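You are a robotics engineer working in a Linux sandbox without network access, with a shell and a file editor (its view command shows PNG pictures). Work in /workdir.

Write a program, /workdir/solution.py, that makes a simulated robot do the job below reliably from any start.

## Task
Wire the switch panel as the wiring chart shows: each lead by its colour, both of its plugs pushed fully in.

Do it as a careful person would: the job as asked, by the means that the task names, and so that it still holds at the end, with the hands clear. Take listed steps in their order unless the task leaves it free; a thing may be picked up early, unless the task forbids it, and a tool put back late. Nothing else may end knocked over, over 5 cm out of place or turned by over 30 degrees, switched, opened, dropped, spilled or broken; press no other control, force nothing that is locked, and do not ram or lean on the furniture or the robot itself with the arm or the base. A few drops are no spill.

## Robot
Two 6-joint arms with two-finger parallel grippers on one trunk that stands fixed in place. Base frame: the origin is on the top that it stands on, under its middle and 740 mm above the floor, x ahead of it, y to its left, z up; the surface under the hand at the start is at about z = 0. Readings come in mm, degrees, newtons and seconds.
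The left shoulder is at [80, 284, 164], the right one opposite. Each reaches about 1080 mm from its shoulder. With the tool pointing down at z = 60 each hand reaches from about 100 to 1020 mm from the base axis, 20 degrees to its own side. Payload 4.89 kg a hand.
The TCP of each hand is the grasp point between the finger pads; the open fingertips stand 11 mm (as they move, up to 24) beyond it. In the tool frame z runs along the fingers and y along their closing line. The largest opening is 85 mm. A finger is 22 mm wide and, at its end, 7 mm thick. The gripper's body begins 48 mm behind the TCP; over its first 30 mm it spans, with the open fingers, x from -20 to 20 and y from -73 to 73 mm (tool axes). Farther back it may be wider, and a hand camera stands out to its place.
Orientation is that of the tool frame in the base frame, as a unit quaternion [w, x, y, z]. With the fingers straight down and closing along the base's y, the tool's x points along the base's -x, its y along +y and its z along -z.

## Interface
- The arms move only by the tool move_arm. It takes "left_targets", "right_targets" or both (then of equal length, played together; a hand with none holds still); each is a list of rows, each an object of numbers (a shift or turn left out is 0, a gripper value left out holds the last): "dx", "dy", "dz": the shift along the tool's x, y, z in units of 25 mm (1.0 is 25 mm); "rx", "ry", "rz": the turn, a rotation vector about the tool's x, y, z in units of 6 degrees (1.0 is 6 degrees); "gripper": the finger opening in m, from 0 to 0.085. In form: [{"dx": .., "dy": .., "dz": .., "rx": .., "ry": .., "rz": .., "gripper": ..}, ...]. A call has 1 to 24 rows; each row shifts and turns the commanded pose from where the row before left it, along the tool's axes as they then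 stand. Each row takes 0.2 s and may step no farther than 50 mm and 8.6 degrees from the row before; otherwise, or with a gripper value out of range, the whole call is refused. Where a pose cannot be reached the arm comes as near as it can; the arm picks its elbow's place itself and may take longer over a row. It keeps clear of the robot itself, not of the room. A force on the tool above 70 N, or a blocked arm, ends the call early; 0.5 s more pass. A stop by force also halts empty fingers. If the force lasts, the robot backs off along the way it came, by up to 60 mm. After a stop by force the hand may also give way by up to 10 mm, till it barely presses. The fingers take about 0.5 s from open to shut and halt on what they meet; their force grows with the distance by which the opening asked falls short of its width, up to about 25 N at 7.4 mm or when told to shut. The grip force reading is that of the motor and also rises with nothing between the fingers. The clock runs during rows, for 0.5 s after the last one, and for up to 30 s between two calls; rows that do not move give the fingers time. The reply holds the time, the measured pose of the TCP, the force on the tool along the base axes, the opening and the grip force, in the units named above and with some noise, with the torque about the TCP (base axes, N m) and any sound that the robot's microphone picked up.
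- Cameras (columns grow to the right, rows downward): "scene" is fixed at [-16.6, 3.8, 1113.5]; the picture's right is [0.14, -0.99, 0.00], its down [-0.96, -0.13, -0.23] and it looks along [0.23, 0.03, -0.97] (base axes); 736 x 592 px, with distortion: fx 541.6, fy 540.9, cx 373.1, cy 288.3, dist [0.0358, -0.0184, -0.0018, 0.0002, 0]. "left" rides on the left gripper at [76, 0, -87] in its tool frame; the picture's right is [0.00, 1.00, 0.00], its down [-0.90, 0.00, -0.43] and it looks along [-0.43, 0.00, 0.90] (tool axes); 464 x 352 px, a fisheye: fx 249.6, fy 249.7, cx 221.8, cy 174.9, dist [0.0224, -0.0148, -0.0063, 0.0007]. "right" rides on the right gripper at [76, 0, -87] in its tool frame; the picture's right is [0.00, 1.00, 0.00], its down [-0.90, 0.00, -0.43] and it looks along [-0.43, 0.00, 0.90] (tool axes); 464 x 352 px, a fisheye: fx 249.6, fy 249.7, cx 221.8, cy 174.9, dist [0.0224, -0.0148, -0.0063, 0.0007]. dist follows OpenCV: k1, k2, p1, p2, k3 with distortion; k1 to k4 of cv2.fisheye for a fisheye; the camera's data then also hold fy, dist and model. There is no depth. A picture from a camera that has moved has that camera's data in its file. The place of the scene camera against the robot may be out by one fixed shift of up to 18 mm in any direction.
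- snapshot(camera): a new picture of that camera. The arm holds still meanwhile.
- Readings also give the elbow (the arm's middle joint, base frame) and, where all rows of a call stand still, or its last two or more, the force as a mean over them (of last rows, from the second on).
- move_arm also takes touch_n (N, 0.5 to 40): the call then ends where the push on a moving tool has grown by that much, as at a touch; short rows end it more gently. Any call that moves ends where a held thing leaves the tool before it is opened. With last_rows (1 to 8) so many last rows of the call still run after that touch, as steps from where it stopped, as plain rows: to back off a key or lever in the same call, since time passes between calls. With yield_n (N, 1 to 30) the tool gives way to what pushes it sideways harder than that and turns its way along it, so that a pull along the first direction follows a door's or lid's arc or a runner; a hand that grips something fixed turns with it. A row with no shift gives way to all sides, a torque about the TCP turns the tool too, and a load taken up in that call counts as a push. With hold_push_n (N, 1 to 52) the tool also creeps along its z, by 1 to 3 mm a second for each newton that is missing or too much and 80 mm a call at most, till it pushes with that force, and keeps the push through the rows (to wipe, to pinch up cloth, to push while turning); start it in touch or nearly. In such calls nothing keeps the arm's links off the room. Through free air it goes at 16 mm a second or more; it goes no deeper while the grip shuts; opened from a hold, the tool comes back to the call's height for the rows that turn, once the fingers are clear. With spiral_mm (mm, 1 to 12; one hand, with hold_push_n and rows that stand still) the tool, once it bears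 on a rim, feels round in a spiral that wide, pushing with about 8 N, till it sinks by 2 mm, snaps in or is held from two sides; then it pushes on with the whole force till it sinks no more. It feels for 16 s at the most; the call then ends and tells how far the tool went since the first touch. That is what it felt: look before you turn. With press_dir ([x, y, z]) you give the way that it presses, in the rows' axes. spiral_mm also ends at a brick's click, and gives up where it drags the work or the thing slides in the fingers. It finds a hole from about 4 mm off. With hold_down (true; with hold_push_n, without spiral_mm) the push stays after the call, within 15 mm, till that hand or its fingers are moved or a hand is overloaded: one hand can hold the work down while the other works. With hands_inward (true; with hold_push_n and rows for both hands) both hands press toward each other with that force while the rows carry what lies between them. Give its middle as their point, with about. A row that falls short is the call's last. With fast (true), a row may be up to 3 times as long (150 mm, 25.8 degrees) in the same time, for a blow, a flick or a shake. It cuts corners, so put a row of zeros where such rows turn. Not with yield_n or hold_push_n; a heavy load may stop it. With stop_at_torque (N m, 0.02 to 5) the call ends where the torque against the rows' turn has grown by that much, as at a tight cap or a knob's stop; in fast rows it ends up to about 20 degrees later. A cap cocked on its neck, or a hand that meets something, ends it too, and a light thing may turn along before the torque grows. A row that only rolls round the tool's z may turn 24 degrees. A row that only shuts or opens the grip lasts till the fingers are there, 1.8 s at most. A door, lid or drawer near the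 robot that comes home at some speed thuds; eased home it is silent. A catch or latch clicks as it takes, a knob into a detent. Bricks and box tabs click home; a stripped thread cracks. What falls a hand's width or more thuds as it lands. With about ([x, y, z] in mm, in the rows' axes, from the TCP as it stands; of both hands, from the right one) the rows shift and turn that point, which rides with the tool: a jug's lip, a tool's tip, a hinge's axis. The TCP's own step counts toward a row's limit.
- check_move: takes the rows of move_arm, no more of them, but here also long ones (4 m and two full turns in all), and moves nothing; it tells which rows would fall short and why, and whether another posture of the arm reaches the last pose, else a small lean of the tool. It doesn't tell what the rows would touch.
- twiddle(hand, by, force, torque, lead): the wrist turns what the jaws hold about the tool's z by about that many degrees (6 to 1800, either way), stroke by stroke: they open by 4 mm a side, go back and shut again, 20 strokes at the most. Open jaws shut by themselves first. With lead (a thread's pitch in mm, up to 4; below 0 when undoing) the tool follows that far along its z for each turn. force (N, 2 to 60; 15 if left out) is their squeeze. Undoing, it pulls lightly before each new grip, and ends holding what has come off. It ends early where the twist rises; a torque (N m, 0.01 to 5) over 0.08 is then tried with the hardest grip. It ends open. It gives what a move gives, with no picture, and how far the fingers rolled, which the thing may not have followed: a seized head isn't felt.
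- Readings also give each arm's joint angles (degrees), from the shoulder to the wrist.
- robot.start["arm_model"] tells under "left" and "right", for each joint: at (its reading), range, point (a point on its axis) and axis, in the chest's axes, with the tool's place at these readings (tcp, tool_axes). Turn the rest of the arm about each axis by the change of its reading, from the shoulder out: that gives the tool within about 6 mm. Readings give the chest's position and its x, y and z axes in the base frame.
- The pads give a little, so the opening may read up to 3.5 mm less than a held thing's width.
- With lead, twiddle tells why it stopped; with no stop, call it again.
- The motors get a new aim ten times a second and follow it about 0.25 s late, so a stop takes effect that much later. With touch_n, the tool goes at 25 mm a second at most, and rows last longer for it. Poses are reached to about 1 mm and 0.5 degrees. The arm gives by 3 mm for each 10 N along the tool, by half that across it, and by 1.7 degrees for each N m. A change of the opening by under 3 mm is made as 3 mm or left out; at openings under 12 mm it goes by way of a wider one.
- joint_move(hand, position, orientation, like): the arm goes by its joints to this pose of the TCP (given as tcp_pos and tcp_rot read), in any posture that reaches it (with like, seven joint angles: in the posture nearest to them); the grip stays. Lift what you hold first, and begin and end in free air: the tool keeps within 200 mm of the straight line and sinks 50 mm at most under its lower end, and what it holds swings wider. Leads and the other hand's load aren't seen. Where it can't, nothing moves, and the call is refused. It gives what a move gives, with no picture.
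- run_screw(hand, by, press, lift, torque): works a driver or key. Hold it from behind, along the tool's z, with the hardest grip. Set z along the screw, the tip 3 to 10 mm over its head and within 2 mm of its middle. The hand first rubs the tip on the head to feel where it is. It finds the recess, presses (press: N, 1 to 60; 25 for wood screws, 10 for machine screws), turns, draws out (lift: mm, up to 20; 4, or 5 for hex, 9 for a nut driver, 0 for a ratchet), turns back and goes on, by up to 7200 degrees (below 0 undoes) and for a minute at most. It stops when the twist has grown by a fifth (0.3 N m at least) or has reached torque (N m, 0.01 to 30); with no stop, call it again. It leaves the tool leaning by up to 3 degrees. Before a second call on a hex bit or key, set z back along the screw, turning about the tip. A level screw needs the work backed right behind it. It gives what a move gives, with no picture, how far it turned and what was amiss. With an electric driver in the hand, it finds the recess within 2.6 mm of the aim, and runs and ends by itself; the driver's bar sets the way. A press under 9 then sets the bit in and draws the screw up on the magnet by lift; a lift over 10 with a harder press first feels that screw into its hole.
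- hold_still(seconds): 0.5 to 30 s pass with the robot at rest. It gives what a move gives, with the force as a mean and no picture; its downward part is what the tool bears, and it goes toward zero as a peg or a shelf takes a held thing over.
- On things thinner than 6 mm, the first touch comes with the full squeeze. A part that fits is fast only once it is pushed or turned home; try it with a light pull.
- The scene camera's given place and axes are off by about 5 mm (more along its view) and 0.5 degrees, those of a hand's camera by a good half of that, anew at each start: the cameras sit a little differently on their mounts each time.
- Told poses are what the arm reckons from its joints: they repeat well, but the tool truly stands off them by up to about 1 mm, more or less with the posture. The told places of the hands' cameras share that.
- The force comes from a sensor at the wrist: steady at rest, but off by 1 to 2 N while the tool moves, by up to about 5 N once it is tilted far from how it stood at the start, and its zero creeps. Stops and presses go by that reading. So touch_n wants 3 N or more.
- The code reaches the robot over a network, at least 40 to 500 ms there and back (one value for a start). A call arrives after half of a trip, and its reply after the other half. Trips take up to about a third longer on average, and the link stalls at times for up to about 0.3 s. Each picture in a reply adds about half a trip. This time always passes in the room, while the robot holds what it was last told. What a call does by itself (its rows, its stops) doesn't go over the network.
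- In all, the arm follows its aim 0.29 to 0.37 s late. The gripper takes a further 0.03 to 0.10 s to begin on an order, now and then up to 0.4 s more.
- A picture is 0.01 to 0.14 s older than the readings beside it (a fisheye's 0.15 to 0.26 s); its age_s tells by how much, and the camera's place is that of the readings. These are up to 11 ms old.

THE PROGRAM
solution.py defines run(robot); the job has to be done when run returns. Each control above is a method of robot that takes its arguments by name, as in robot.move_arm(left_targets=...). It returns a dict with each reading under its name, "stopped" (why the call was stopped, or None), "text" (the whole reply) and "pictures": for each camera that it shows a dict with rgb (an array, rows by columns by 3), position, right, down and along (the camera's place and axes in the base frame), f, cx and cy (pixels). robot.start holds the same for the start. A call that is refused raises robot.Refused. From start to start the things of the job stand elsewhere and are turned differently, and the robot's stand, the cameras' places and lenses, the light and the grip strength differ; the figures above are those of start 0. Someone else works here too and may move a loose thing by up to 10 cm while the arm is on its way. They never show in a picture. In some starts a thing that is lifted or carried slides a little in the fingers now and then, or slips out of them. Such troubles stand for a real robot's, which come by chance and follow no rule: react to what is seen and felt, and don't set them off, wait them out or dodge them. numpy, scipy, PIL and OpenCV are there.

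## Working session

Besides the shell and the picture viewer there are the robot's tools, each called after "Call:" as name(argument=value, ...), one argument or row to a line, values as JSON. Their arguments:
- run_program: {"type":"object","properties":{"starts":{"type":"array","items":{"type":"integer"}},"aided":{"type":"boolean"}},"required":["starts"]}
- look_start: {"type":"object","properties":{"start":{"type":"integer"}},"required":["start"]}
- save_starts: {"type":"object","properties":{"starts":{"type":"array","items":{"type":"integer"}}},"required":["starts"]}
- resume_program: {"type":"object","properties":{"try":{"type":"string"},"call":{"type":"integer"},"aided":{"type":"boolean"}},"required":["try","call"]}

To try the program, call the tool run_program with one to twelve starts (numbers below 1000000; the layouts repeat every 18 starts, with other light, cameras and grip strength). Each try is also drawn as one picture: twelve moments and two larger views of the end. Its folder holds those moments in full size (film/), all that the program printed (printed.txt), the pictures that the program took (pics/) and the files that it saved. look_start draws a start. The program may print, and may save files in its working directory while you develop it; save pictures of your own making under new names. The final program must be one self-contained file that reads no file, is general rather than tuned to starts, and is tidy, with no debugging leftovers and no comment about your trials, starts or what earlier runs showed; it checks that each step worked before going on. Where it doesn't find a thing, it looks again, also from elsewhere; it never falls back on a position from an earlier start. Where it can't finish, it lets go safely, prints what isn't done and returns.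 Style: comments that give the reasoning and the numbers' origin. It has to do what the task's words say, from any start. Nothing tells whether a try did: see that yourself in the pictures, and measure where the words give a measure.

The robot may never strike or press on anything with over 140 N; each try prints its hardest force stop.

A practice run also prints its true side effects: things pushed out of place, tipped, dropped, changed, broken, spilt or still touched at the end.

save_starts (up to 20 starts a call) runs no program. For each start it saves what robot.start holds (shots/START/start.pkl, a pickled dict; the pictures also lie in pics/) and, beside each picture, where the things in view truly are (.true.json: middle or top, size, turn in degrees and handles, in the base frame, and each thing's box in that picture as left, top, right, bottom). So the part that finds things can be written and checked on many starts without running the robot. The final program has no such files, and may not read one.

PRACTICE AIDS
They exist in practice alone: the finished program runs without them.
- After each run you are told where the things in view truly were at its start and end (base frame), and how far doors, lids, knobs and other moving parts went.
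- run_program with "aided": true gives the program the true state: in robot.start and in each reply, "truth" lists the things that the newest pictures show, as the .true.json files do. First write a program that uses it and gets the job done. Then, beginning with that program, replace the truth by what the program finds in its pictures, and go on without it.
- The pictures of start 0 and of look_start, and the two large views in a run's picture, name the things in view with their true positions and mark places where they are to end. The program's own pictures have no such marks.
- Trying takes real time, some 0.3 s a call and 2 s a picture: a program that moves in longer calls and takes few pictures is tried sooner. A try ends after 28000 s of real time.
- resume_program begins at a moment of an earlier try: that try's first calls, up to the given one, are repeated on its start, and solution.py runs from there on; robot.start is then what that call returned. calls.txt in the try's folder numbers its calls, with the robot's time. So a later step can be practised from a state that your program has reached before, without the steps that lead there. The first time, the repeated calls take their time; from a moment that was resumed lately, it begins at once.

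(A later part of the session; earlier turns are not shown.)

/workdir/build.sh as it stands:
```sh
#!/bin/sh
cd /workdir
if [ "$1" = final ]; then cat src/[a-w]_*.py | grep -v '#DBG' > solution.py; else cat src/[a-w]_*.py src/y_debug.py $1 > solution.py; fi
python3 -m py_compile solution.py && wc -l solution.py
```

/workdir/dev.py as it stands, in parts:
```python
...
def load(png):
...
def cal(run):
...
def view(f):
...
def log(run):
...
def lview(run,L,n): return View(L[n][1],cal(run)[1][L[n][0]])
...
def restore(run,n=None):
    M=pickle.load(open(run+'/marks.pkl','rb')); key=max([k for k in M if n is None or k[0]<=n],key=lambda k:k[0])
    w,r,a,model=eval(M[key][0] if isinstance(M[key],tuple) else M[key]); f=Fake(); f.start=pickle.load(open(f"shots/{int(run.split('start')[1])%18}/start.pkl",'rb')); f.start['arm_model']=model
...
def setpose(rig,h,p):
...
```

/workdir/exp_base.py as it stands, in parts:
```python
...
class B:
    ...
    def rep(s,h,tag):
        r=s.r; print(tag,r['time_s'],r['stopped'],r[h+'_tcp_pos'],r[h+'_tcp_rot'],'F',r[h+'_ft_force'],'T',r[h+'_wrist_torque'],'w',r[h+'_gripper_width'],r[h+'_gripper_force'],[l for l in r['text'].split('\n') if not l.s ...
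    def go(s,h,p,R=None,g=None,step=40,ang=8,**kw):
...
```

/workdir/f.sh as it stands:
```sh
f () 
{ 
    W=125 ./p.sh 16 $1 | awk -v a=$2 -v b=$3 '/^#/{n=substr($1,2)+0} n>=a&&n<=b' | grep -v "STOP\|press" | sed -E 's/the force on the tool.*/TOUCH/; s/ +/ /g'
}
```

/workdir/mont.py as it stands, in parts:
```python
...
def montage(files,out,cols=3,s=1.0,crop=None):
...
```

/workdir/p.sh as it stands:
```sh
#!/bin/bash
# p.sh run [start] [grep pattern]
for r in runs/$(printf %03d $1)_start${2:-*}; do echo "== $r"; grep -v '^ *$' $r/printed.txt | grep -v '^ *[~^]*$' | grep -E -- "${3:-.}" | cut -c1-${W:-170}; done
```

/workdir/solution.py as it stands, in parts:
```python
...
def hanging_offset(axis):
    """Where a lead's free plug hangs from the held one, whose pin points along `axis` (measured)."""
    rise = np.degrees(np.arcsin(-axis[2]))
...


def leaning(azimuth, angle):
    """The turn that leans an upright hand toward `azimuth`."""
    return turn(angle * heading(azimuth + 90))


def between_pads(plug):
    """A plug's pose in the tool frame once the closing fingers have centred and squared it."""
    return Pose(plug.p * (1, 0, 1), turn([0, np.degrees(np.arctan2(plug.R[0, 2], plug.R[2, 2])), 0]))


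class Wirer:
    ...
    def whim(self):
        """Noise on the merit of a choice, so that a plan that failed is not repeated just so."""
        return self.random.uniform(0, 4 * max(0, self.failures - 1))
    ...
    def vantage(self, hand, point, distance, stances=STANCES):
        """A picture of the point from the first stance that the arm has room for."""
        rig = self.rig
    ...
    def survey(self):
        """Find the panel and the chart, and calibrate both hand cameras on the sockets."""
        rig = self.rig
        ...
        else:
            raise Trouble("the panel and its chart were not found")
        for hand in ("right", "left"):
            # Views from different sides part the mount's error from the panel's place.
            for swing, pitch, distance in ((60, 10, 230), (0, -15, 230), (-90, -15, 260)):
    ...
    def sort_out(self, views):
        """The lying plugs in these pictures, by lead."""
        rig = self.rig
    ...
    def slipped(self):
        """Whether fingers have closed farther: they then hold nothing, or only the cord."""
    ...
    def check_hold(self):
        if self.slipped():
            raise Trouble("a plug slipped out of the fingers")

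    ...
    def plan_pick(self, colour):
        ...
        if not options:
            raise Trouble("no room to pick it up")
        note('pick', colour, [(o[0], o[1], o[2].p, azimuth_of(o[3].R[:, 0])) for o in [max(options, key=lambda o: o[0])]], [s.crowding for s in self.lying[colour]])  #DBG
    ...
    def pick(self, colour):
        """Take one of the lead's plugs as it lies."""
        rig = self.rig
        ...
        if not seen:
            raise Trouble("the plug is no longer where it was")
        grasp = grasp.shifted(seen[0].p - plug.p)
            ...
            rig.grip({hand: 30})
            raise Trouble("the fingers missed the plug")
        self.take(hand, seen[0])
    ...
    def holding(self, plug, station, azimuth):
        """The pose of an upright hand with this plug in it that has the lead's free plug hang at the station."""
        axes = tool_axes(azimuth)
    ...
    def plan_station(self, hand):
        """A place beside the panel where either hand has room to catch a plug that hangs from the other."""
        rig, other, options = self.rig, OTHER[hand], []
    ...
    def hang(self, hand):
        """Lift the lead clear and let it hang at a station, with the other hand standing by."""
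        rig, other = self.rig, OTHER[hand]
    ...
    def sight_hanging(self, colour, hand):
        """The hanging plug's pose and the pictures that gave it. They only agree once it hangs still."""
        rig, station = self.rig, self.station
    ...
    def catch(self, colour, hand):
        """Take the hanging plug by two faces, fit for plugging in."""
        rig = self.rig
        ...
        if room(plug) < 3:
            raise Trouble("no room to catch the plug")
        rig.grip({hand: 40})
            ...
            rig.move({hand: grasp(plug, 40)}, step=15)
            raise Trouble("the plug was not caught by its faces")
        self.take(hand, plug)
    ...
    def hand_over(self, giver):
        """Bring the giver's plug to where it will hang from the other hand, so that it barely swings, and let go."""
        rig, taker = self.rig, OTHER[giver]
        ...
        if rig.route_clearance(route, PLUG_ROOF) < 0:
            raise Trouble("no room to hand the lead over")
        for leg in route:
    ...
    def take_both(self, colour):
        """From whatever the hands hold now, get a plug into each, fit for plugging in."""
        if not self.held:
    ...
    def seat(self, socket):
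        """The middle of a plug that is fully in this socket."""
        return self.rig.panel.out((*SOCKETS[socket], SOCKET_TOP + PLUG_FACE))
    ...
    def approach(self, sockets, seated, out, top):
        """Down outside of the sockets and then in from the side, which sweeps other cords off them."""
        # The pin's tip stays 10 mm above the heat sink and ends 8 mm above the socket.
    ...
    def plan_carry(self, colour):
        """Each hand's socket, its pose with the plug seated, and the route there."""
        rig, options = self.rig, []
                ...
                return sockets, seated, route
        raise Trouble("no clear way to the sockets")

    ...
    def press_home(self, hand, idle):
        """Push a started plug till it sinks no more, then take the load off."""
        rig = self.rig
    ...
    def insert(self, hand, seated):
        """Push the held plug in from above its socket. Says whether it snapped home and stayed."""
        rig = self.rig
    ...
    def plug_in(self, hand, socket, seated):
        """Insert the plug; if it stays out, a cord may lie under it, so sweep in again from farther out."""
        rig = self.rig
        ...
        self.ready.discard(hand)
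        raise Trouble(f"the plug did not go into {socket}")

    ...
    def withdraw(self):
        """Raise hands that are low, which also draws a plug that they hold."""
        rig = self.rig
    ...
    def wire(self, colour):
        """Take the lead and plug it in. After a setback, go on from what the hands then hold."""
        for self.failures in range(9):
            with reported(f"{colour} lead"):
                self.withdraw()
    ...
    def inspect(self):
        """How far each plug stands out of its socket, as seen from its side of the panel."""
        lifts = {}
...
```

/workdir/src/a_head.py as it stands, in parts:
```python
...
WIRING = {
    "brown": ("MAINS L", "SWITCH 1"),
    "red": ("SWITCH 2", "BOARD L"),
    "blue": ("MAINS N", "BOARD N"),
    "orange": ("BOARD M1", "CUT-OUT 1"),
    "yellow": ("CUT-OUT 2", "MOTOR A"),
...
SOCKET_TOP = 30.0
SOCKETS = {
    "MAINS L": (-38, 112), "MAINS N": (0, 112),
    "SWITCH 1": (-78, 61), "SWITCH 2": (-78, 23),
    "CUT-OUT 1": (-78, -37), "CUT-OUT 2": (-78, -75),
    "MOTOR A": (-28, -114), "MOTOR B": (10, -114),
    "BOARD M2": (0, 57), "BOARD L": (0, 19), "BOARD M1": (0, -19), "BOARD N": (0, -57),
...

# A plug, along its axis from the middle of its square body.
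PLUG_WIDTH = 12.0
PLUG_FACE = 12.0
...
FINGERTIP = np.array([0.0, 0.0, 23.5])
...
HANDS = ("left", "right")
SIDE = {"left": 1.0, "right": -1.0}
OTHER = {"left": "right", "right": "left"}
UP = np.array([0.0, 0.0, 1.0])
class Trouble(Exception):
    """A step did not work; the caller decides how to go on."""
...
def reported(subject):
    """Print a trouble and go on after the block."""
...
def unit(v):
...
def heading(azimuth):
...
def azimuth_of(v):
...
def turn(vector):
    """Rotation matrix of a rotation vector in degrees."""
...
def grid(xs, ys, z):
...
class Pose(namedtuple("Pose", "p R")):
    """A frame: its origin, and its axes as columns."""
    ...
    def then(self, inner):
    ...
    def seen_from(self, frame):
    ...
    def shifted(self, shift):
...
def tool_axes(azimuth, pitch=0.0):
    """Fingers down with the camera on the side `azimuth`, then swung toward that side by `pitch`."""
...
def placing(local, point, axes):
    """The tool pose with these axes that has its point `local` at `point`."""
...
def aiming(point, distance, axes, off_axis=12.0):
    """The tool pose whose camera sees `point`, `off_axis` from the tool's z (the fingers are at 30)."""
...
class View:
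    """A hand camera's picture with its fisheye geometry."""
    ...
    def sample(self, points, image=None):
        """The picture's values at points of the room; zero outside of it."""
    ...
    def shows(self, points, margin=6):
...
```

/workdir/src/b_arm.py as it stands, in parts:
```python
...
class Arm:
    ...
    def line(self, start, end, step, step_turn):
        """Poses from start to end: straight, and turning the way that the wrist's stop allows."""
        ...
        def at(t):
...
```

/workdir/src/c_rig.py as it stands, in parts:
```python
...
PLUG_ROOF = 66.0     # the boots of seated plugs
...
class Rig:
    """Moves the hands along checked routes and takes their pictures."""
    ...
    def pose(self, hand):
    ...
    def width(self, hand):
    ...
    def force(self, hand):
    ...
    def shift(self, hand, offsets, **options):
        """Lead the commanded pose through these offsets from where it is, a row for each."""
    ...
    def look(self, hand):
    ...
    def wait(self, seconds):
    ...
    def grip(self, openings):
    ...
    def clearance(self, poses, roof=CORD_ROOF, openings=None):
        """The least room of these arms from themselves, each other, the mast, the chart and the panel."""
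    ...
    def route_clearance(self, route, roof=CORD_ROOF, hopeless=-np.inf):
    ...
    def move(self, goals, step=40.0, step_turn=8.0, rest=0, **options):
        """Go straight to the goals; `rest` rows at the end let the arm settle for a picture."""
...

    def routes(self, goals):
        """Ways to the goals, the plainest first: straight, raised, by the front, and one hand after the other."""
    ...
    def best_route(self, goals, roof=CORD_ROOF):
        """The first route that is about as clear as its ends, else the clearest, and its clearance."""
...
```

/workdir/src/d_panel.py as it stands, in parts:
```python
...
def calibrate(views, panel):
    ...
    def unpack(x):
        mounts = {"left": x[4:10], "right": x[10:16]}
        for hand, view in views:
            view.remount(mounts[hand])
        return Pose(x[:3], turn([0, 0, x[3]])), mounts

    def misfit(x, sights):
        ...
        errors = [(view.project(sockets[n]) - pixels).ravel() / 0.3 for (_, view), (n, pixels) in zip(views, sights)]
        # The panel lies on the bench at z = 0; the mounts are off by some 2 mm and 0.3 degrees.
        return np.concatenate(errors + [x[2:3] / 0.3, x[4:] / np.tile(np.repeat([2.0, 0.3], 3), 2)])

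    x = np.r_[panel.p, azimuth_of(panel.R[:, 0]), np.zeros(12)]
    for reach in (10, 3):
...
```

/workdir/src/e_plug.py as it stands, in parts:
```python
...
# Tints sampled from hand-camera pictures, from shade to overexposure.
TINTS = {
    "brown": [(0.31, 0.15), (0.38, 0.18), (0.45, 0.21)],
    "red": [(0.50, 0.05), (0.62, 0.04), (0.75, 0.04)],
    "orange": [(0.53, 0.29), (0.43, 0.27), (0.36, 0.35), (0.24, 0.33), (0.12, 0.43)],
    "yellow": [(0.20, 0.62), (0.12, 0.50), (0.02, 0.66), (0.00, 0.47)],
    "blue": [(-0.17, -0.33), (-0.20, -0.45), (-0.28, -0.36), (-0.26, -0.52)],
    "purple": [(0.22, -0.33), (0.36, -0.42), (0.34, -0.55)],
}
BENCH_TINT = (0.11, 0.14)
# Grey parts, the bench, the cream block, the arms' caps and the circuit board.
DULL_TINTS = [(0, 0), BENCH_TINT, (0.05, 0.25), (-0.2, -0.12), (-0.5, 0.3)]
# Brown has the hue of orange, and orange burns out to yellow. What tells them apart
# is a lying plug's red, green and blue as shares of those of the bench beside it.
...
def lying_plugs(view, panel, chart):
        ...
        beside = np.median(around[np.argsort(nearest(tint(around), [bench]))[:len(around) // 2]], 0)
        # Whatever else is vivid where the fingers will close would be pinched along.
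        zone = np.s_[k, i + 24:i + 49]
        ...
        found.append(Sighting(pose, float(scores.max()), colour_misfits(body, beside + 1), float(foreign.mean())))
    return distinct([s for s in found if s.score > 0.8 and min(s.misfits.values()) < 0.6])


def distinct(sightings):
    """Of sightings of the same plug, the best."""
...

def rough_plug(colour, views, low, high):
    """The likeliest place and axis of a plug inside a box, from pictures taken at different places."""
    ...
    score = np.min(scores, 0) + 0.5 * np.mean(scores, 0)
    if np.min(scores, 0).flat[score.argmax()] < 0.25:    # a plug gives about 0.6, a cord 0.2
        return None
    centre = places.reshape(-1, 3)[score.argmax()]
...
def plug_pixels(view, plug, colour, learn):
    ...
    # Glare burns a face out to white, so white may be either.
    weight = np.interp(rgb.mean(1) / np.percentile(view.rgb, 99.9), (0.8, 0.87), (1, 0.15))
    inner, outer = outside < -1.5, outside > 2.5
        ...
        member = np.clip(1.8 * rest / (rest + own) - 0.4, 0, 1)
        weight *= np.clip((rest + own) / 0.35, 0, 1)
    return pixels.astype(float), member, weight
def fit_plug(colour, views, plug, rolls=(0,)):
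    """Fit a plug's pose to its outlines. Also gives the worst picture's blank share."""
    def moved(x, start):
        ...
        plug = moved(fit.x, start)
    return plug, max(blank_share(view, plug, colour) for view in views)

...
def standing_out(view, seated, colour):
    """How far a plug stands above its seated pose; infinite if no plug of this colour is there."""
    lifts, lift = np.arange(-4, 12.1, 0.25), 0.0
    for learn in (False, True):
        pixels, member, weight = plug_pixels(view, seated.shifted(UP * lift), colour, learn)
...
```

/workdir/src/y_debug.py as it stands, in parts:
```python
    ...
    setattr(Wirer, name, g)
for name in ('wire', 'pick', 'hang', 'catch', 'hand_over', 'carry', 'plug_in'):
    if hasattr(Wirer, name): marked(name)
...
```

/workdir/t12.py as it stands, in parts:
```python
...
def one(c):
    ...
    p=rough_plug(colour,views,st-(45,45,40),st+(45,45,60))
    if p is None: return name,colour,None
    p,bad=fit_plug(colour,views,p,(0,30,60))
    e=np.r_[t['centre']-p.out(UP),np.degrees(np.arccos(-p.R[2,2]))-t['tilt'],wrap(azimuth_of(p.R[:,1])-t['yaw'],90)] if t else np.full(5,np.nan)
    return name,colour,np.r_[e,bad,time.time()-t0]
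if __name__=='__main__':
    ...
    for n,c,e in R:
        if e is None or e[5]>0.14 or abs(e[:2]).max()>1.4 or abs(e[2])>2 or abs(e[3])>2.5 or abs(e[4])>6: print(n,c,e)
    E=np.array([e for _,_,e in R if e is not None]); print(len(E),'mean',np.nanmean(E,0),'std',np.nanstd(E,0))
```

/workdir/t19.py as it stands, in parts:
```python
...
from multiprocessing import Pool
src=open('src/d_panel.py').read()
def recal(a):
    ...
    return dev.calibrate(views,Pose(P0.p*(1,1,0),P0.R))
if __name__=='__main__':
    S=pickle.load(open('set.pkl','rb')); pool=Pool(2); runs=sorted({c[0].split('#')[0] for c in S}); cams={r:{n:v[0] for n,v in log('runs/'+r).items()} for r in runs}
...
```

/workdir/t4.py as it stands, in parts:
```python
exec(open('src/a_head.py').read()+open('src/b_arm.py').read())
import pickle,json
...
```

```bash
cd /workdir && python3 - <<'E'
s=open('src/d_panel.py').read()
s=s.replace('''mounts = {"left": x[4:10], "right": x[10:16]}''','''mounts = {"left": x[3:9], "right": x[9:15]}''')
s=s.replace("return Pose(x[:3], turn([0, 0, x[3]])), mounts","return Pose(np.r_[x[:2], 0], turn([0, 0, x[2]])), mounts")
s=s.replace("        # The panel lies on the bench at z = 0; the mounts are off by some 2 mm and 0.3 degrees.\n","        # The mounts are off by some 2.5 mm and 0.3 degrees.\n")
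s=s.replace("[x[2:3] / 0.3, x[4:] / np.tile(np.repeat([2.0, 0.3], 3), 2)]","[x[3:] / np.tile(np.repeat([2.5, 0.3], 3), 2)]")
s=s.replace("x = np.r_[panel.p, azimuth_of","x = np.r_[panel.p[:2], azimuth_of")
open('src/d_panel.py','w').write(s)
from dev import *
sw=[]
for run in sorted(glob.glob('runs/01[36]*')):
    L=log(run); M=pickle.load(open(run+'/marks.pkl','rb'))
    for k in M:
        if k[1]!='catch': continue
        w,r,a,_=eval(M[k][0]); ns=[n for n in L if n>k[0]][:3]
        t=[[x for x in L[n][3] if x['name']==a[0]+' plug' and np.linalg.norm(x['centre']-w['station'])<80] for n in ns]
        if t and all(t): sw.append((np.ptp([x[0]['centre'] for x in t],axis=0).max(),*(t[-1][0]['centre']-w['station']),t[-1][0]['tilt']))
sw=np.array(sw); print(len(sw),np.sort(sw[:,0])[-12:],sw[:,1:].min(0),sw[:,1:].max(0))
E
sed -i 's/e\[5\]>0.14 or abs(e\[:2\]).max()>1.4 or abs(e\[2\])>2 or abs(e\[3\])>2.5 or abs(e\[4\])>6/e[5]>0.22 or abs(e[:2]).max()>1.9 or abs(e[2])>3.5 or abs(e[3])>2.5 or abs(e[4])>12/' t12.py; OMP_NUM_THREADS=1 python3 t12.py; . ./f.sh; f 5 600 760 | grep -v " fit" | head -22
```

```text
138 [0. 0. 0. 0. 0. 0. 0. 0. 0. 0. 0. 3.] [-24.   -19.88  -5.     1.  ] [18.   14.85 23.   39.  ]
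016_start11#296 purple [ -0.56  -0.77  -1.89   1.49 -13.29   0.1    0.55]
016_start11#373 brown None
016_start15#197 blue [ 0.18 -0.06 -1.47  0.23 -1.96  0.24  0.59]
016_start2#120 orange [-1.28 -2.14 -1.26  0.7   0.27  0.06  0.58]
016_start2#312 purple None
016_start5#123 orange [ 1.81  0.66 -3.53  0.41 -5.15  0.4   1.  ]
016_start5#401 blue [ 1.01  0.58 -3.1  -1.07  3.89  0.26  0.63]
016_start5#637 yellow None
114 mean [-0.07 -0.13 -1.4   0.35  0.37  0.1   0.56] std [0.64 0.68 0.89 0.71 3.64 0.05 0.06]
#604 width 11.90
#605 station (40.96 [440.0 174.9 140.0])
#616 catch right ([7.5 2.5 5.0] [0.10 0.00 -0.99])
#624 width 11.90 [3.8 0.2 20.6] TRUE d=[0.5 0.3 -1.5] tilt 6 yaw -64.0
#624 hand_over 70.84
#637 catch left None
#644 catch left None
#651 catch left None
yellow lead: no plug was seen to hang still
#651 station (42.92 [440.0 174.9 140.0])
#660 catch left None
#667 catch left None
#674 catch left None
yellow lead: no plug was seen to hang still
#674 station (45.29 [440.0 174.9 140.0])
#683 catch left None
#690 catch left None
#697 catch left None
yellow lead: no plug was seen to hang still
#697 station (48.02 [440.0 174.9 140.0])
#707 pick yellow ((26.05 left [429.0 194.5 6.0] -66.00)) (0.00 0.01)
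#713 width 11.90
```

```bash
cd /workdir && python3 show.py '016_start5#637' '016_start5#123' '016_start5#401'
```

```text
(no output)
```

View /workdir/v/a.png

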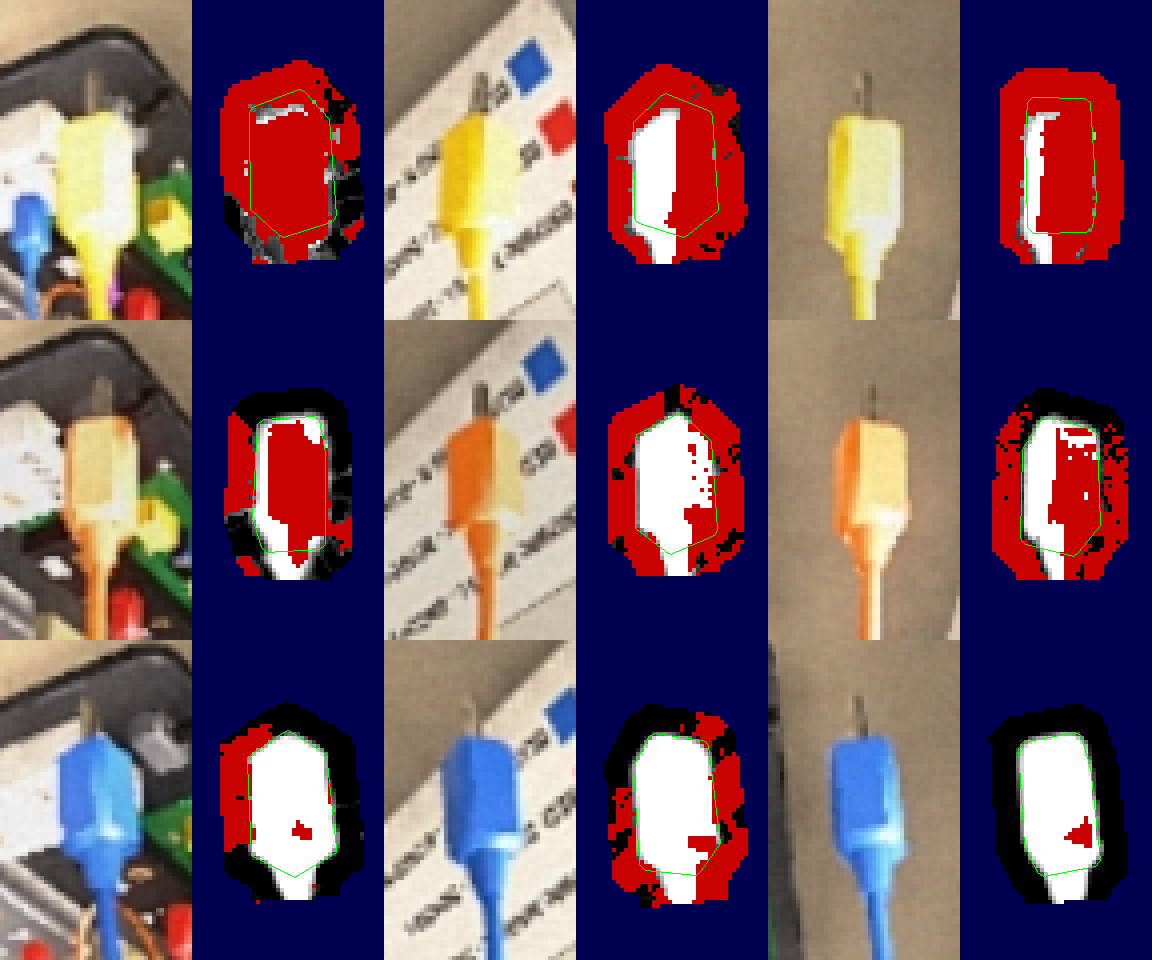

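```bash
cd /workdir && cat > t20.py <<'E'
from dev import *
from multiprocessing import Pool
def one(c):
    name,colour,st,ps,t=c; views=[View(*p) for p in ps]
    p=rough_plug(colour,views,st-(45,45,40),st+(45,45,60))
    if p is None:
        if not t: return colour,np.zeros((0,3)),np.zeros((0,3))
        p=Pose(np.array(t['centre'])+3*UP,plug_axes(-UP))
    else: p,bad=fit_plug(colour,views,p,(0,30,60))
    I=[];O=[]
    for v in views:
        px,_,_=plug_pixels(v,p,colour,False); d=outline_distance(v,p,px); rgb=v.rgb[px[:,1].astype(int),px[:,0].astype(int)]; I.append(rgb[d<-2]); O.append(rgb[d>4][::3])
    return colour,np.vstack(I),np.vstack(O)
if __name__=='__main__':
    R=Pool(2).map(one,pickle.load(open('set.pkl','rb'))); ims=[]
    xy=lambda t:np.clip(np.rint((np.asarray(t)*(1,-1)+(0.5,0.9))*250).astype(int),0,(349,399))
    for c in list(WIRING)+['out']:
        X=np.vstack([r[2] if c=='out' else r[1] for r in R if c in('out',r[0])]); H=np.zeros((400,350),np.float32); q=xy(tint(X)); np.add.at(H,(q[:,1],q[:,0]),1); H=np.log1p(cv2.GaussianBlur(H,(0,0),1.5)*4)
        im=cv2.cvtColor((255*H/H.max()).astype(np.uint8),cv2.COLOR_GRAY2BGR)
        for g in np.arange(-.6,.9,.2): cv2.line(im,tuple(map(int,xy((g,-1)))),tuple(map(int,xy((g,1)))),(0,140,0) if abs(g)<.01 else (60,60,0)); cv2.line(im,tuple(map(int,xy((-1,g)))),tuple(map(int,xy((1,g)))),(0,140,0) if abs(g)<.01 else (60,60,0))
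        for t in TINTS.get(c,DULL_TINTS): cv2.circle(im,tuple(map(int,xy(t))),3,(0,0,255),-1)
        cv2.putText(im,c,(5,20),0,.7,(0,255,255)); ims.append(im)
    montage(ims,'v/a.png',4,1)
E
OMP_NUM_THREADS=1 python3 t20.py
```

```text
(no output)
```

View /workdir/v/a.png

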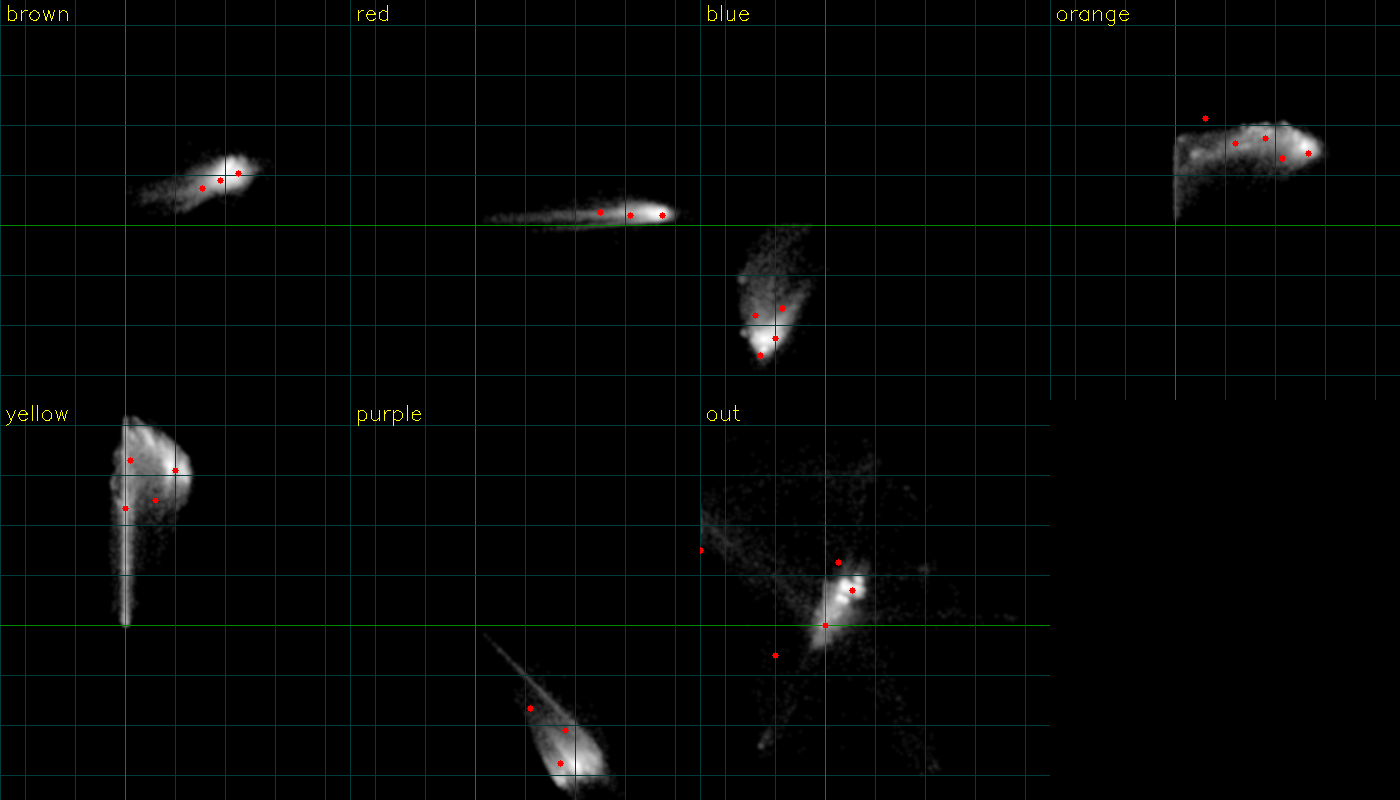

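```bash
cd /workdir && python3 - <<'E'
s=open('src/e_plug.py').read()
a=s.index('TINTS = {'); b=s.index('# Brown has the hue')
s=s[:a]+'''TINTS = {
    "brown": [(0.31, 0.15), (0.38, 0.18), (0.45, 0.22)],
    "red": [(0.50, 0.05), (0.62, 0.04), (0.75, 0.04)],
    "orange": [(0.53, 0.30), (0.42, 0.27), (0.39, 0.36), (0.26, 0.33), (0.14, 0.32), (0.04, 0.33)],
    "yellow": [(0.20, 0.62), (0.08, 0.75), (0.12, 0.50), (0.00, 0.62), (0.00, 0.45), (-0.01, 0.30)],
    "blue": [(-0.17, -0.33), (-0.20, -0.45), (-0.28, -0.36), (-0.26, -0.52), (-0.30, -0.22)],
    "purple": [(0.22, -0.30), (0.36, -0.42), (0.34, -0.56), (0.45, -0.53)],
}
# Grey parts, the bench from shade to overexposure, and the circuit board.
DULL_TINTS = [(0, 0), (0.13, 0.18), (0.07, 0.11), (0.01, 0.13), (-0.5, 0.3)]
'''+s[b:]
s=s.replace("np.interp(rgb.mean(1) / np.percentile(view.rgb, 99.9), (0.8, 0.87), (1, 0.15))","np.interp(rgb.min(1) / np.percentile(view.rgb, 99.9), (0.72, 0.85), (1, 0.25))")
s=s.replace("(rest + own) / 0.35","(rest + own) / 0.25")
s=s.replace("    if np.min(scores, 0).flat[score.argmax()] < 0.25:    # a plug gives about 0.6, a cord 0.2\n","    SC.append(score.max())  #DBG\n    if score.max() < 0.4:    # a plug gives about 0.9, a cord 0.3\n")
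s=s.replace("def rough_plug","SC = []  #DBG\ndef rough_plug")
s=s.replace("return plug, max(blank_share(view, plug, colour) for view in views)","return plug, float(np.mean([blank_share(view, plug, colour) for view in views]))").replace("the worst picture's blank share","their mean blank share")
open('src/e_plug.py','w').write(s)
s=open('t12.py').read().replace("return name,colour,None","print(name,SC[-1]); return name,colour,None").replace("time.time()-t0","SC[-1]").replace("e[5]>0.22","e[5]>0.15 or e[6]<0.62"); open('t12.py','w').write(s)
E
grep -n BENCH_TINT src/*; OMP_NUM_THREADS=1 python3 t12.py; python3 - <<'E'
from dev import *
import dev
run='runs/016_start11'; L=log(run); W,_,_=restore(run,540)
exec(open('src/e_plug.py').read().replace('s.score > 0.8','s.score > 0.5'),vars(dev))
for n in L:
    if 520<n<565:
        v=lview(run,L,n); o=[(np.round(s.pose.p[:2]),round(azimuth_of(s.pose.R[:,2])),round(s.score,2),round(s.misfits['brown'],2)) for s in dev.lying_plugs(v,W.rig.panel,W.rig.chart) if s.pose.p[1]<-200]
        if o: print(n,o,[(t['centre'],t['tilt']) for t in L[n][3] if t['name']=='brown plug'])
E
```

```text
016_start11#373 0.06658593
016_start2#312 0.029393677
013_start1#247 blue [-0.12 -0.03 -0.9   0.89  0.67  0.16  0.99]
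013_start3#44 brown [ 0.93  0.09 -1.95 -0.05 -0.43  0.16  1.02]
013_start3#221 blue [ 0.58 -0.86 -1.79 -0.08 -4.77  0.16  0.98]
016_start0#203 blue [-0.26 -0.71 -1.19  1.58  2.95  0.16  0.99]
016_start11#296 purple [ -0.56  -0.78  -1.86   1.48 -13.33   0.06   1.01]
016_start11#373 brown None
016_start15#197 blue [ 0.18 -0.06 -1.47  0.23 -1.95  0.22  0.97]
016_start2#120 orange [-1.3  -2.14 -1.26  0.83  0.3   0.06  1.02]
016_start2#312 purple None
016_start5#123 orange [ 1.48  0.76 -3.13  1.33  0.27  0.18  0.72]
016_start5#380 blue [-0.62 -0.51 -0.99  0.37  1.55  0.15  0.97]
115 mean [-0.07 -0.13 -1.41  0.36  0.59  0.07  1.  ] std [0.63 0.65 0.9  0.69 3.69 0.04 0.06]
526 [(array([ 367., -311.]), 24, 0.78, 0.1), (array([ 370., -281.]), 102, 0.7, 0.11)] [([369.0, -277.0, 9.0], 71), ([369.0, -311.0, 6.0], 90)]
528 [(array([ 368., -312.]), 18, 0.87, 0.14), (array([ 374., -283.]), -54, 0.77, 0.29)] [([369.0, -277.0, 9.0], 71), ([369.0, -311.0, 6.0], 90)]
531 [(array([ 372., -279.]), 114, 0.8, 0.19), (array([ 372., -310.]), 18, 0.76, 0.19), (array([ 468., -261.]), 96, 0.6, 0.35)] [([370.0, -278.0, 9.0], 76), ([369.0, -311.0, 6.0], 90)]
535 [(array([ 369., -280.]), 102, 0.78, 0.09), (array([ 369., -318.]), 36, 0.73, 0.08)] [([369.0, -278.0, 8.0], 73), ([370.0, -316.0, 6.0], 90)]
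541 [(array([ 369., -281.]), 102, 0.8, 0.1), (array([ 370., -318.]), 36, 0.75, 0.12)] [([369.0, -278.0, 8.0], 73), ([370.0, -316.0, 6.0], 90)]
543 [(array([ 367., -319.]), 36, 0.82, 0.11)] [([369.0, -278.0, 8.0], 73), ([370.0, -316.0, 6.0], 90)]
546 [(array([ 369., -280.]), 96, 0.79, 0.17), (array([ 368., -317.]), 36, 0.68, 0.07)] [([370.0, -278.0, 8.0], 79), ([370.0, -316.0, 6.0], 90)]
550 [(array([ 369., -318.]), 36, 0.76, 0.05), (array([ 369., -280.]), 102, 0.77, 0.09)] [([369.0, -278.0, 8.0], 73), ([370.0, -316.0, 6.0], 90)]
556 [(array([ 370., -281.]), 102, 0.8, 0.06), (array([ 370., -318.]), 36, 0.75, 0.13)] [([369.0, -278.0, 8.0], 73), ([370.0, -316.0, 6.0], 90)]
558 [(array([ 367., -319.]), 36, 0.83, 0.11)] [([369.0, -278.0, 8.0], 73), ([370.0, -316.0, 6.0], 90)]
561 [(array([ 368., -280.]), 102, 0.86, 0.16), (array([ 367., -322.]), -42, 0.64, 0.17), (array([ 344., -328.]), 126, 0.59, 0.13), (array([ 335., -302.]), 108, 0.56, 0.1), (array([ 363., -354.]), -54, 0.55, 0.24)] [([370.0, -278.0, 8.0], 77), ([370.0, -316.0, 6.0], 90)]
```

```bash
cd /workdir && cp -r src src_016 && python3 - <<'E'
s=open('src/e_plug.py').read()
a=s.index("        # Whatever else is vivid"); b=s.index("def distinct")
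s=s[:a]+'''        # Whatever else is vivid where the fingers come down would be trodden on or pinched along.
        sideways = np.arange(-21.0, 22)
        zone = tint(view.sample(pose.out(grid(np.arange(-12.0, 13), sideways, 0)[..., ::-1])))
        foreign = (nearest(zone, dull) > 0.17) & ((unit(zone - bench) @ unit(own) < 0.8) | (abs(sideways) > 10))
        found.append(Sighting(pose, float(scores.max()), colour_misfits(body, beside + 1), float(foreign.mean())))
    # A plug scores 0.9 when it lies free and 0.7 in a heap; bends of cords reach 0.64.
    return distinct([s for s in found if s.score > 0.66 and min(s.misfits.values()) < 0.6])


'''+s[b:]
s=s.replace("def rough_plug(colour, views, low, high):","def rough_plug(colour, views, low, high, decoys=()):")
s=s.replace("    SC.append(score.max())","    for decoy in decoys:\n        score[np.linalg.norm(places - decoy, axis=-1) < 20] = 0\n    SC.append(score.max())")
s=s.replace("# a plug gives about 0.9, a cord 0.3","# a plug gives 0.7 to 1, a cord 0.3")
open('src/e_plug.py','w').write(s)
s=open('src/a_head.py').read()
s=s.replace('''
# A plug, along''','''# The red rocker and the yellow and blue capacitors could pass for plugs.
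DECOYS = [(-104, 42, 20), (34, 57, 24), (35, 33, 24)]

# A plug, along''')
open('src/a_head.py','w').write(s)
E
cat > src/f_job.py <<'E'
# ------------------------------------------------------------------ the job

# A plug as it is held for plugging in, in the tool frame: 30 degrees off the fingers, so that
# the cord passes the palm, and so far out that the fingertips end 5.5 mm above the socket and
# cannot pin another cord (4 mm) down.
GRASP = Pose(np.array([4.5, 0.0, 19.7]), turn([0, 30, 0]))
# An opening that passes a plug with 5 mm a side and spares its neighbours.
AJAR = 22.0
# The side to which a hand leans: away from the other hand, or out from the panel.
OWN_SIDE = {"left": 90.0, "right": 270.0}
OUTWARD = {"MAINS": 90.0, "SWITCH": 180.0, "CUT-OUT": 180.0, "MOTOR": 270.0, "BOARD": 0.0}
# The inner sockets go first, while no loop lies over them.
ORDER = ("red", "orange", "blue", "purple", "brown", "yellow")
# A picture puts a plug that is home up to 3.5 mm too high.
SEEN_HOME = 4.0
# Ways to hold a hand for looking down, as (azimuth, pitch), the best first.
STANCES = [(azimuth, pitch) for azimuth in (180, 130, 230, 80, 280) for pitch in (10, 25, 40)]


def hanging_offset(axis):
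    """Where a lead's free plug hangs from the held one, whose pin points along `axis` (measured)."""
    rise = np.degrees(np.arcsin(-axis[2]))
    return (heading(azimuth_of(-axis)) * np.interp(rise, (-30, 0, 50, 70), (31, 55, 51, 45))
            - UP * np.interp(rise, (-30, 0, 50, 70), (277, 257, 224, 210)))


def leaning(azimuth, angle):
    """The turn that leans an upright hand toward `azimuth`."""
    return turn(angle * heading(azimuth + 90))


def between_pads(plug):
    """A plug's pose in the tool frame once the closing fingers have centred and squared it."""
    return Pose(plug.p * (1, 0, 1), turn([0, np.degrees(np.arctan2(plug.R[0, 2], plug.R[2, 2])), 0]))


def drawn_back(pose, distance):
    return pose.shifted(-distance * pose.R[:, 2])


def grasp_from_above(sighting, flip, pitch, lean):
    """The tool pose for a lying plug: as deep as the bench allows, or a cord that lies under the fingers."""
    plug = sighting.pose
    axes = tool_axes(azimuth_of(plug.R[:, 2]) + flip, pitch) @ turn([lean, 0, 0])
    corner = 8 * abs(axes[2, 0]) + 12 * abs(axes[2, 1])      # how far a slanted fingertip reaches lower
    return placing(FINGERTIP, plug.p + UP * (corner - (1.2 if sighting.crowding > 0.02 else 2.8)), axes)


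class Wirer:
    def __init__(self, robot):
        self.rig = Rig(robot)
        self.lying = {colour: [] for colour in ORDER}   # the leads still to wire, and their plugs as last seen
        self.held = {}          # for each hand its plug, in the tool frame
        self.widths = {}        # and the opening with which it holds it
        self.ready = set()      # the hands that hold theirs fit for plugging in
        self.station = None     # where the free plug of the lead in hand hangs
        self.fell = None        # the place under the hand that last lost a lead
        self.plugged = {}       # for each wired socket, the hand and the pose that wired it
        self.doubtful = set()   # the sockets where a plug was heard to come loose
        self.failures = 0       # with the lead in hand, slips not counted
        self.random = np.random.default_rng(0)

    def whim(self):
        """Noise on the merit of a choice, so that a plan that failed is not repeated just so."""
        return self.random.uniform(0, 4 * max(0, self.failures))

    # -- looking

    def vantage(self, hand, point, distance, stances=STANCES):
        """A picture of the point from the first stance that the arm has room for."""
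        rig = self.rig
        for azimuth, pitch in stances:
            goals = {hand: aiming(point, distance, tool_axes(azimuth, pitch)), OTHER[hand]: rig.parking(OTHER[hand])}
            if rig.clearance(goals) > 10 and rig.best_route(goals)[1] > min(0, rig.clearance(rig.poses()) - 1):
                rig.travel(goals, rest=3)
                return [(hand, rig.look(hand))]
        return []

    def look_at(self, point, stances=STANCES):
        hand = "left" if point[1] > 0 else "right"
        return self.vantage(hand, point, 280, stances) or self.vantage(OTHER[hand], point, 280, stances)

    def survey(self):
        """Find the panel and the chart, and calibrate both hand cameras on the sockets."""
        rig = self.rig
        rig.move({h: pose.shifted(UP * max(0, 340 - pose.p[2])) for h, pose in rig.poses().items()})
        views = []
        for hand, x, y in (("right", 330, 0), ("left", 330, 0), ("right", 260, -100), ("left", 260, 100)):
            for _, view in self.vantage(hand, (x, y, 0), 420, [(180, 0), (180, 10)]):
                views.append((hand, view))
                rig.panel = rig.panel or find_panel(view)
            rig.chart = rig.panel and find_chart([view for _, view in views], rig.panel)
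            if rig.chart:
                break
        else:
            raise Trouble("the panel and its chart were not found")
        for hand in ("right", "left"):
            # Views from different sides part the mount's error from the panel's place.
            for swing, pitch, distance in ((60, 10, 230), (0, -15, 230), (-90, -15, 260)):
                stances = [(180 + SIDE[hand] * swing, p) for p in (pitch, 0, 10)]
                views += self.vantage(hand, rig.panel.out((-35, 0, SOCKET_TOP)), distance, stances)
        rig.panel, rig.mount = calibrate(views, rig.panel)
        keep('cal', (tuple(rig.panel), rig.mount, tuple(rig.chart)))  #DBG
        note('calibrated', [h[0] for h, _ in views], rig.panel.p)  #DBG

    def sort_out(self, views):
        """The lying plugs in these pictures, by lead."""
        rig = self.rig
        sightings = distinct([s for _, view in views for s in lying_plugs(view, rig.panel, rig.chart)])
        slots = 2 * list(self.lying)

        def cost(sighting, colour):
            away = min([np.linalg.norm(sighting.pose.p - s.pose.p) for s in self.lying[colour]], default=100)
            return sighting.misfits[colour] + 0.15 * min(1, away / 200) + max(0, 0.85 - sighting.score)

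        # A lead has two plugs and tends to be where it was: that settles doubtful hues.
        # The spare columns take what is no plug of a lead still to wire.
        costs = [[cost(s, colour) for colour in slots] + [0.55] * len(sightings) for s in sightings]
        found = {colour: [] for colour in self.lying}
        for i, j in zip(*linear_sum_assignment(costs)) if sightings else ():
            if j < len(slots):
                found[slots[j]].append(sightings[i])
        return found

    def search(self, wanted):
        """Look over the bench, farther and farther, until a plug of each wanted lead is plainly seen."""
        x, y, _ = self.rig.panel.p
        views = []
        for places in ([(x + 40, 260, y), (170, 200, 0)], [(70, 150, 0), (x - 40, 400, 0), (x + 120, 330, 0)],
                       [(x + 90, 90, y), (x - 150, 60, y), (x - 40, 220, y), (x + 60, 480, y)]):
            for hand in HANDS:
                for ahead, aside, middle in places:
                    views += self.vantage(hand, (ahead, middle + SIDE[hand] * aside, 0), 330)
            found = self.sort_out(views)
            if all(any(s.score > 0.8 for s in found[colour]) for colour in wanted):
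                break
        self.lying = found
        note('search', [c[:3] + ''.join(' %.2f/%.2f/%.2f' % (s.score, s.misfits[c], s.crowding) for s in v) for c, v in found.items()])  #DBG

    def sight_fallen(self, colour, place):
        """A plug that lies askew or on the panel, fitted to pictures from three sides."""
        views = [view for azimuth, pitch in ((180, 20), (110, -20), (250, -20))
                 for _, view in self.look_at(place, [(azimuth + a, pitch * p) for p in (1, 0.4, -1) for a in (0, 30, -30)])]
        decoys = [*self.rig.panel.out(DECOYS), *map(self.seat, self.plugged)]
        plug = len(views) > 1 and rough_plug(colour, views, place + (-130, -130, 5), place + (130, 130, 65), decoys)
        if plug:
            plug, blank = fit_plug(colour, views, plug, (0, 45))
            note('fallen', plug.p, plug.R[:, 2], blank, truth(self.rig, colour, plug))  #DBG
            if blank < 0.3:
                return [Sighting(plug.shifted(UP * max(0, PLUG_WIDTH / 2 - plug.p[2])), 0.7, {}, 0.05)]
        return []

    def locate(self, colour):
        """Look afresh where the lead was; search the bench if it is gone from there, and last of all the panel."""
        places = [s.pose.p for s in self.lying[colour]] or [p for p in [self.fell] if p is not None]
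        if places:
            self.lying[colour] = self.sort_out(self.look_at(np.mean(places, 0)))[colour]
        if not self.lying[colour]:
            self.search([colour])
        for place in places[:1] + list(self.rig.panel.out([(-30, 80, 0), (-30, -80, 0)])):
            self.lying[colour] = self.lying[colour] or self.sight_fallen(colour, place * (1, 1, 0))
        if not self.lying[colour]:
            raise Trouble("not found")

    # -- what the hands hold

    def take(self, hand, plug):
        self.held[hand] = between_pads(plug.seen_from(self.rig.pose(hand)))
        self.widths[hand] = self.rig.width(hand)

    def release(self, hands, opening):
        self.rig.grip({hand: opening for hand in hands})
        self.held = {hand: plug for hand, plug in self.held.items() if hand not in hands}
        self.ready -= set(hands)

    def slipping(self):
        """The hands whose fingers have closed farther: they hold nothing now, or only the cord."""
        return [hand for hand in self.held if self.rig.width(hand) < self.widths[hand] - 1.5]

    def check_hold(self):
        if self.slipping():
            raise Trouble("a plug slipped out of the fingers")

    def take_stock(self):
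        """Feel what the hands still hold after a setback. Says whether something had slipped."""
        self.rig.wait(1)
        hands = self.slipping()
        for hand in hands:
            self.ready.discard(hand)
            self.widths[hand] = self.rig.width(hand)
            if self.widths[hand] < 1.5:     # a cord reads 2 mm
                self.fell = self.rig.pose(hand).p * (1, 1, 0)
                del self.held[hand]
        return bool(hands)

    # -- taking a lead up

    def plan_pick(self, colour):
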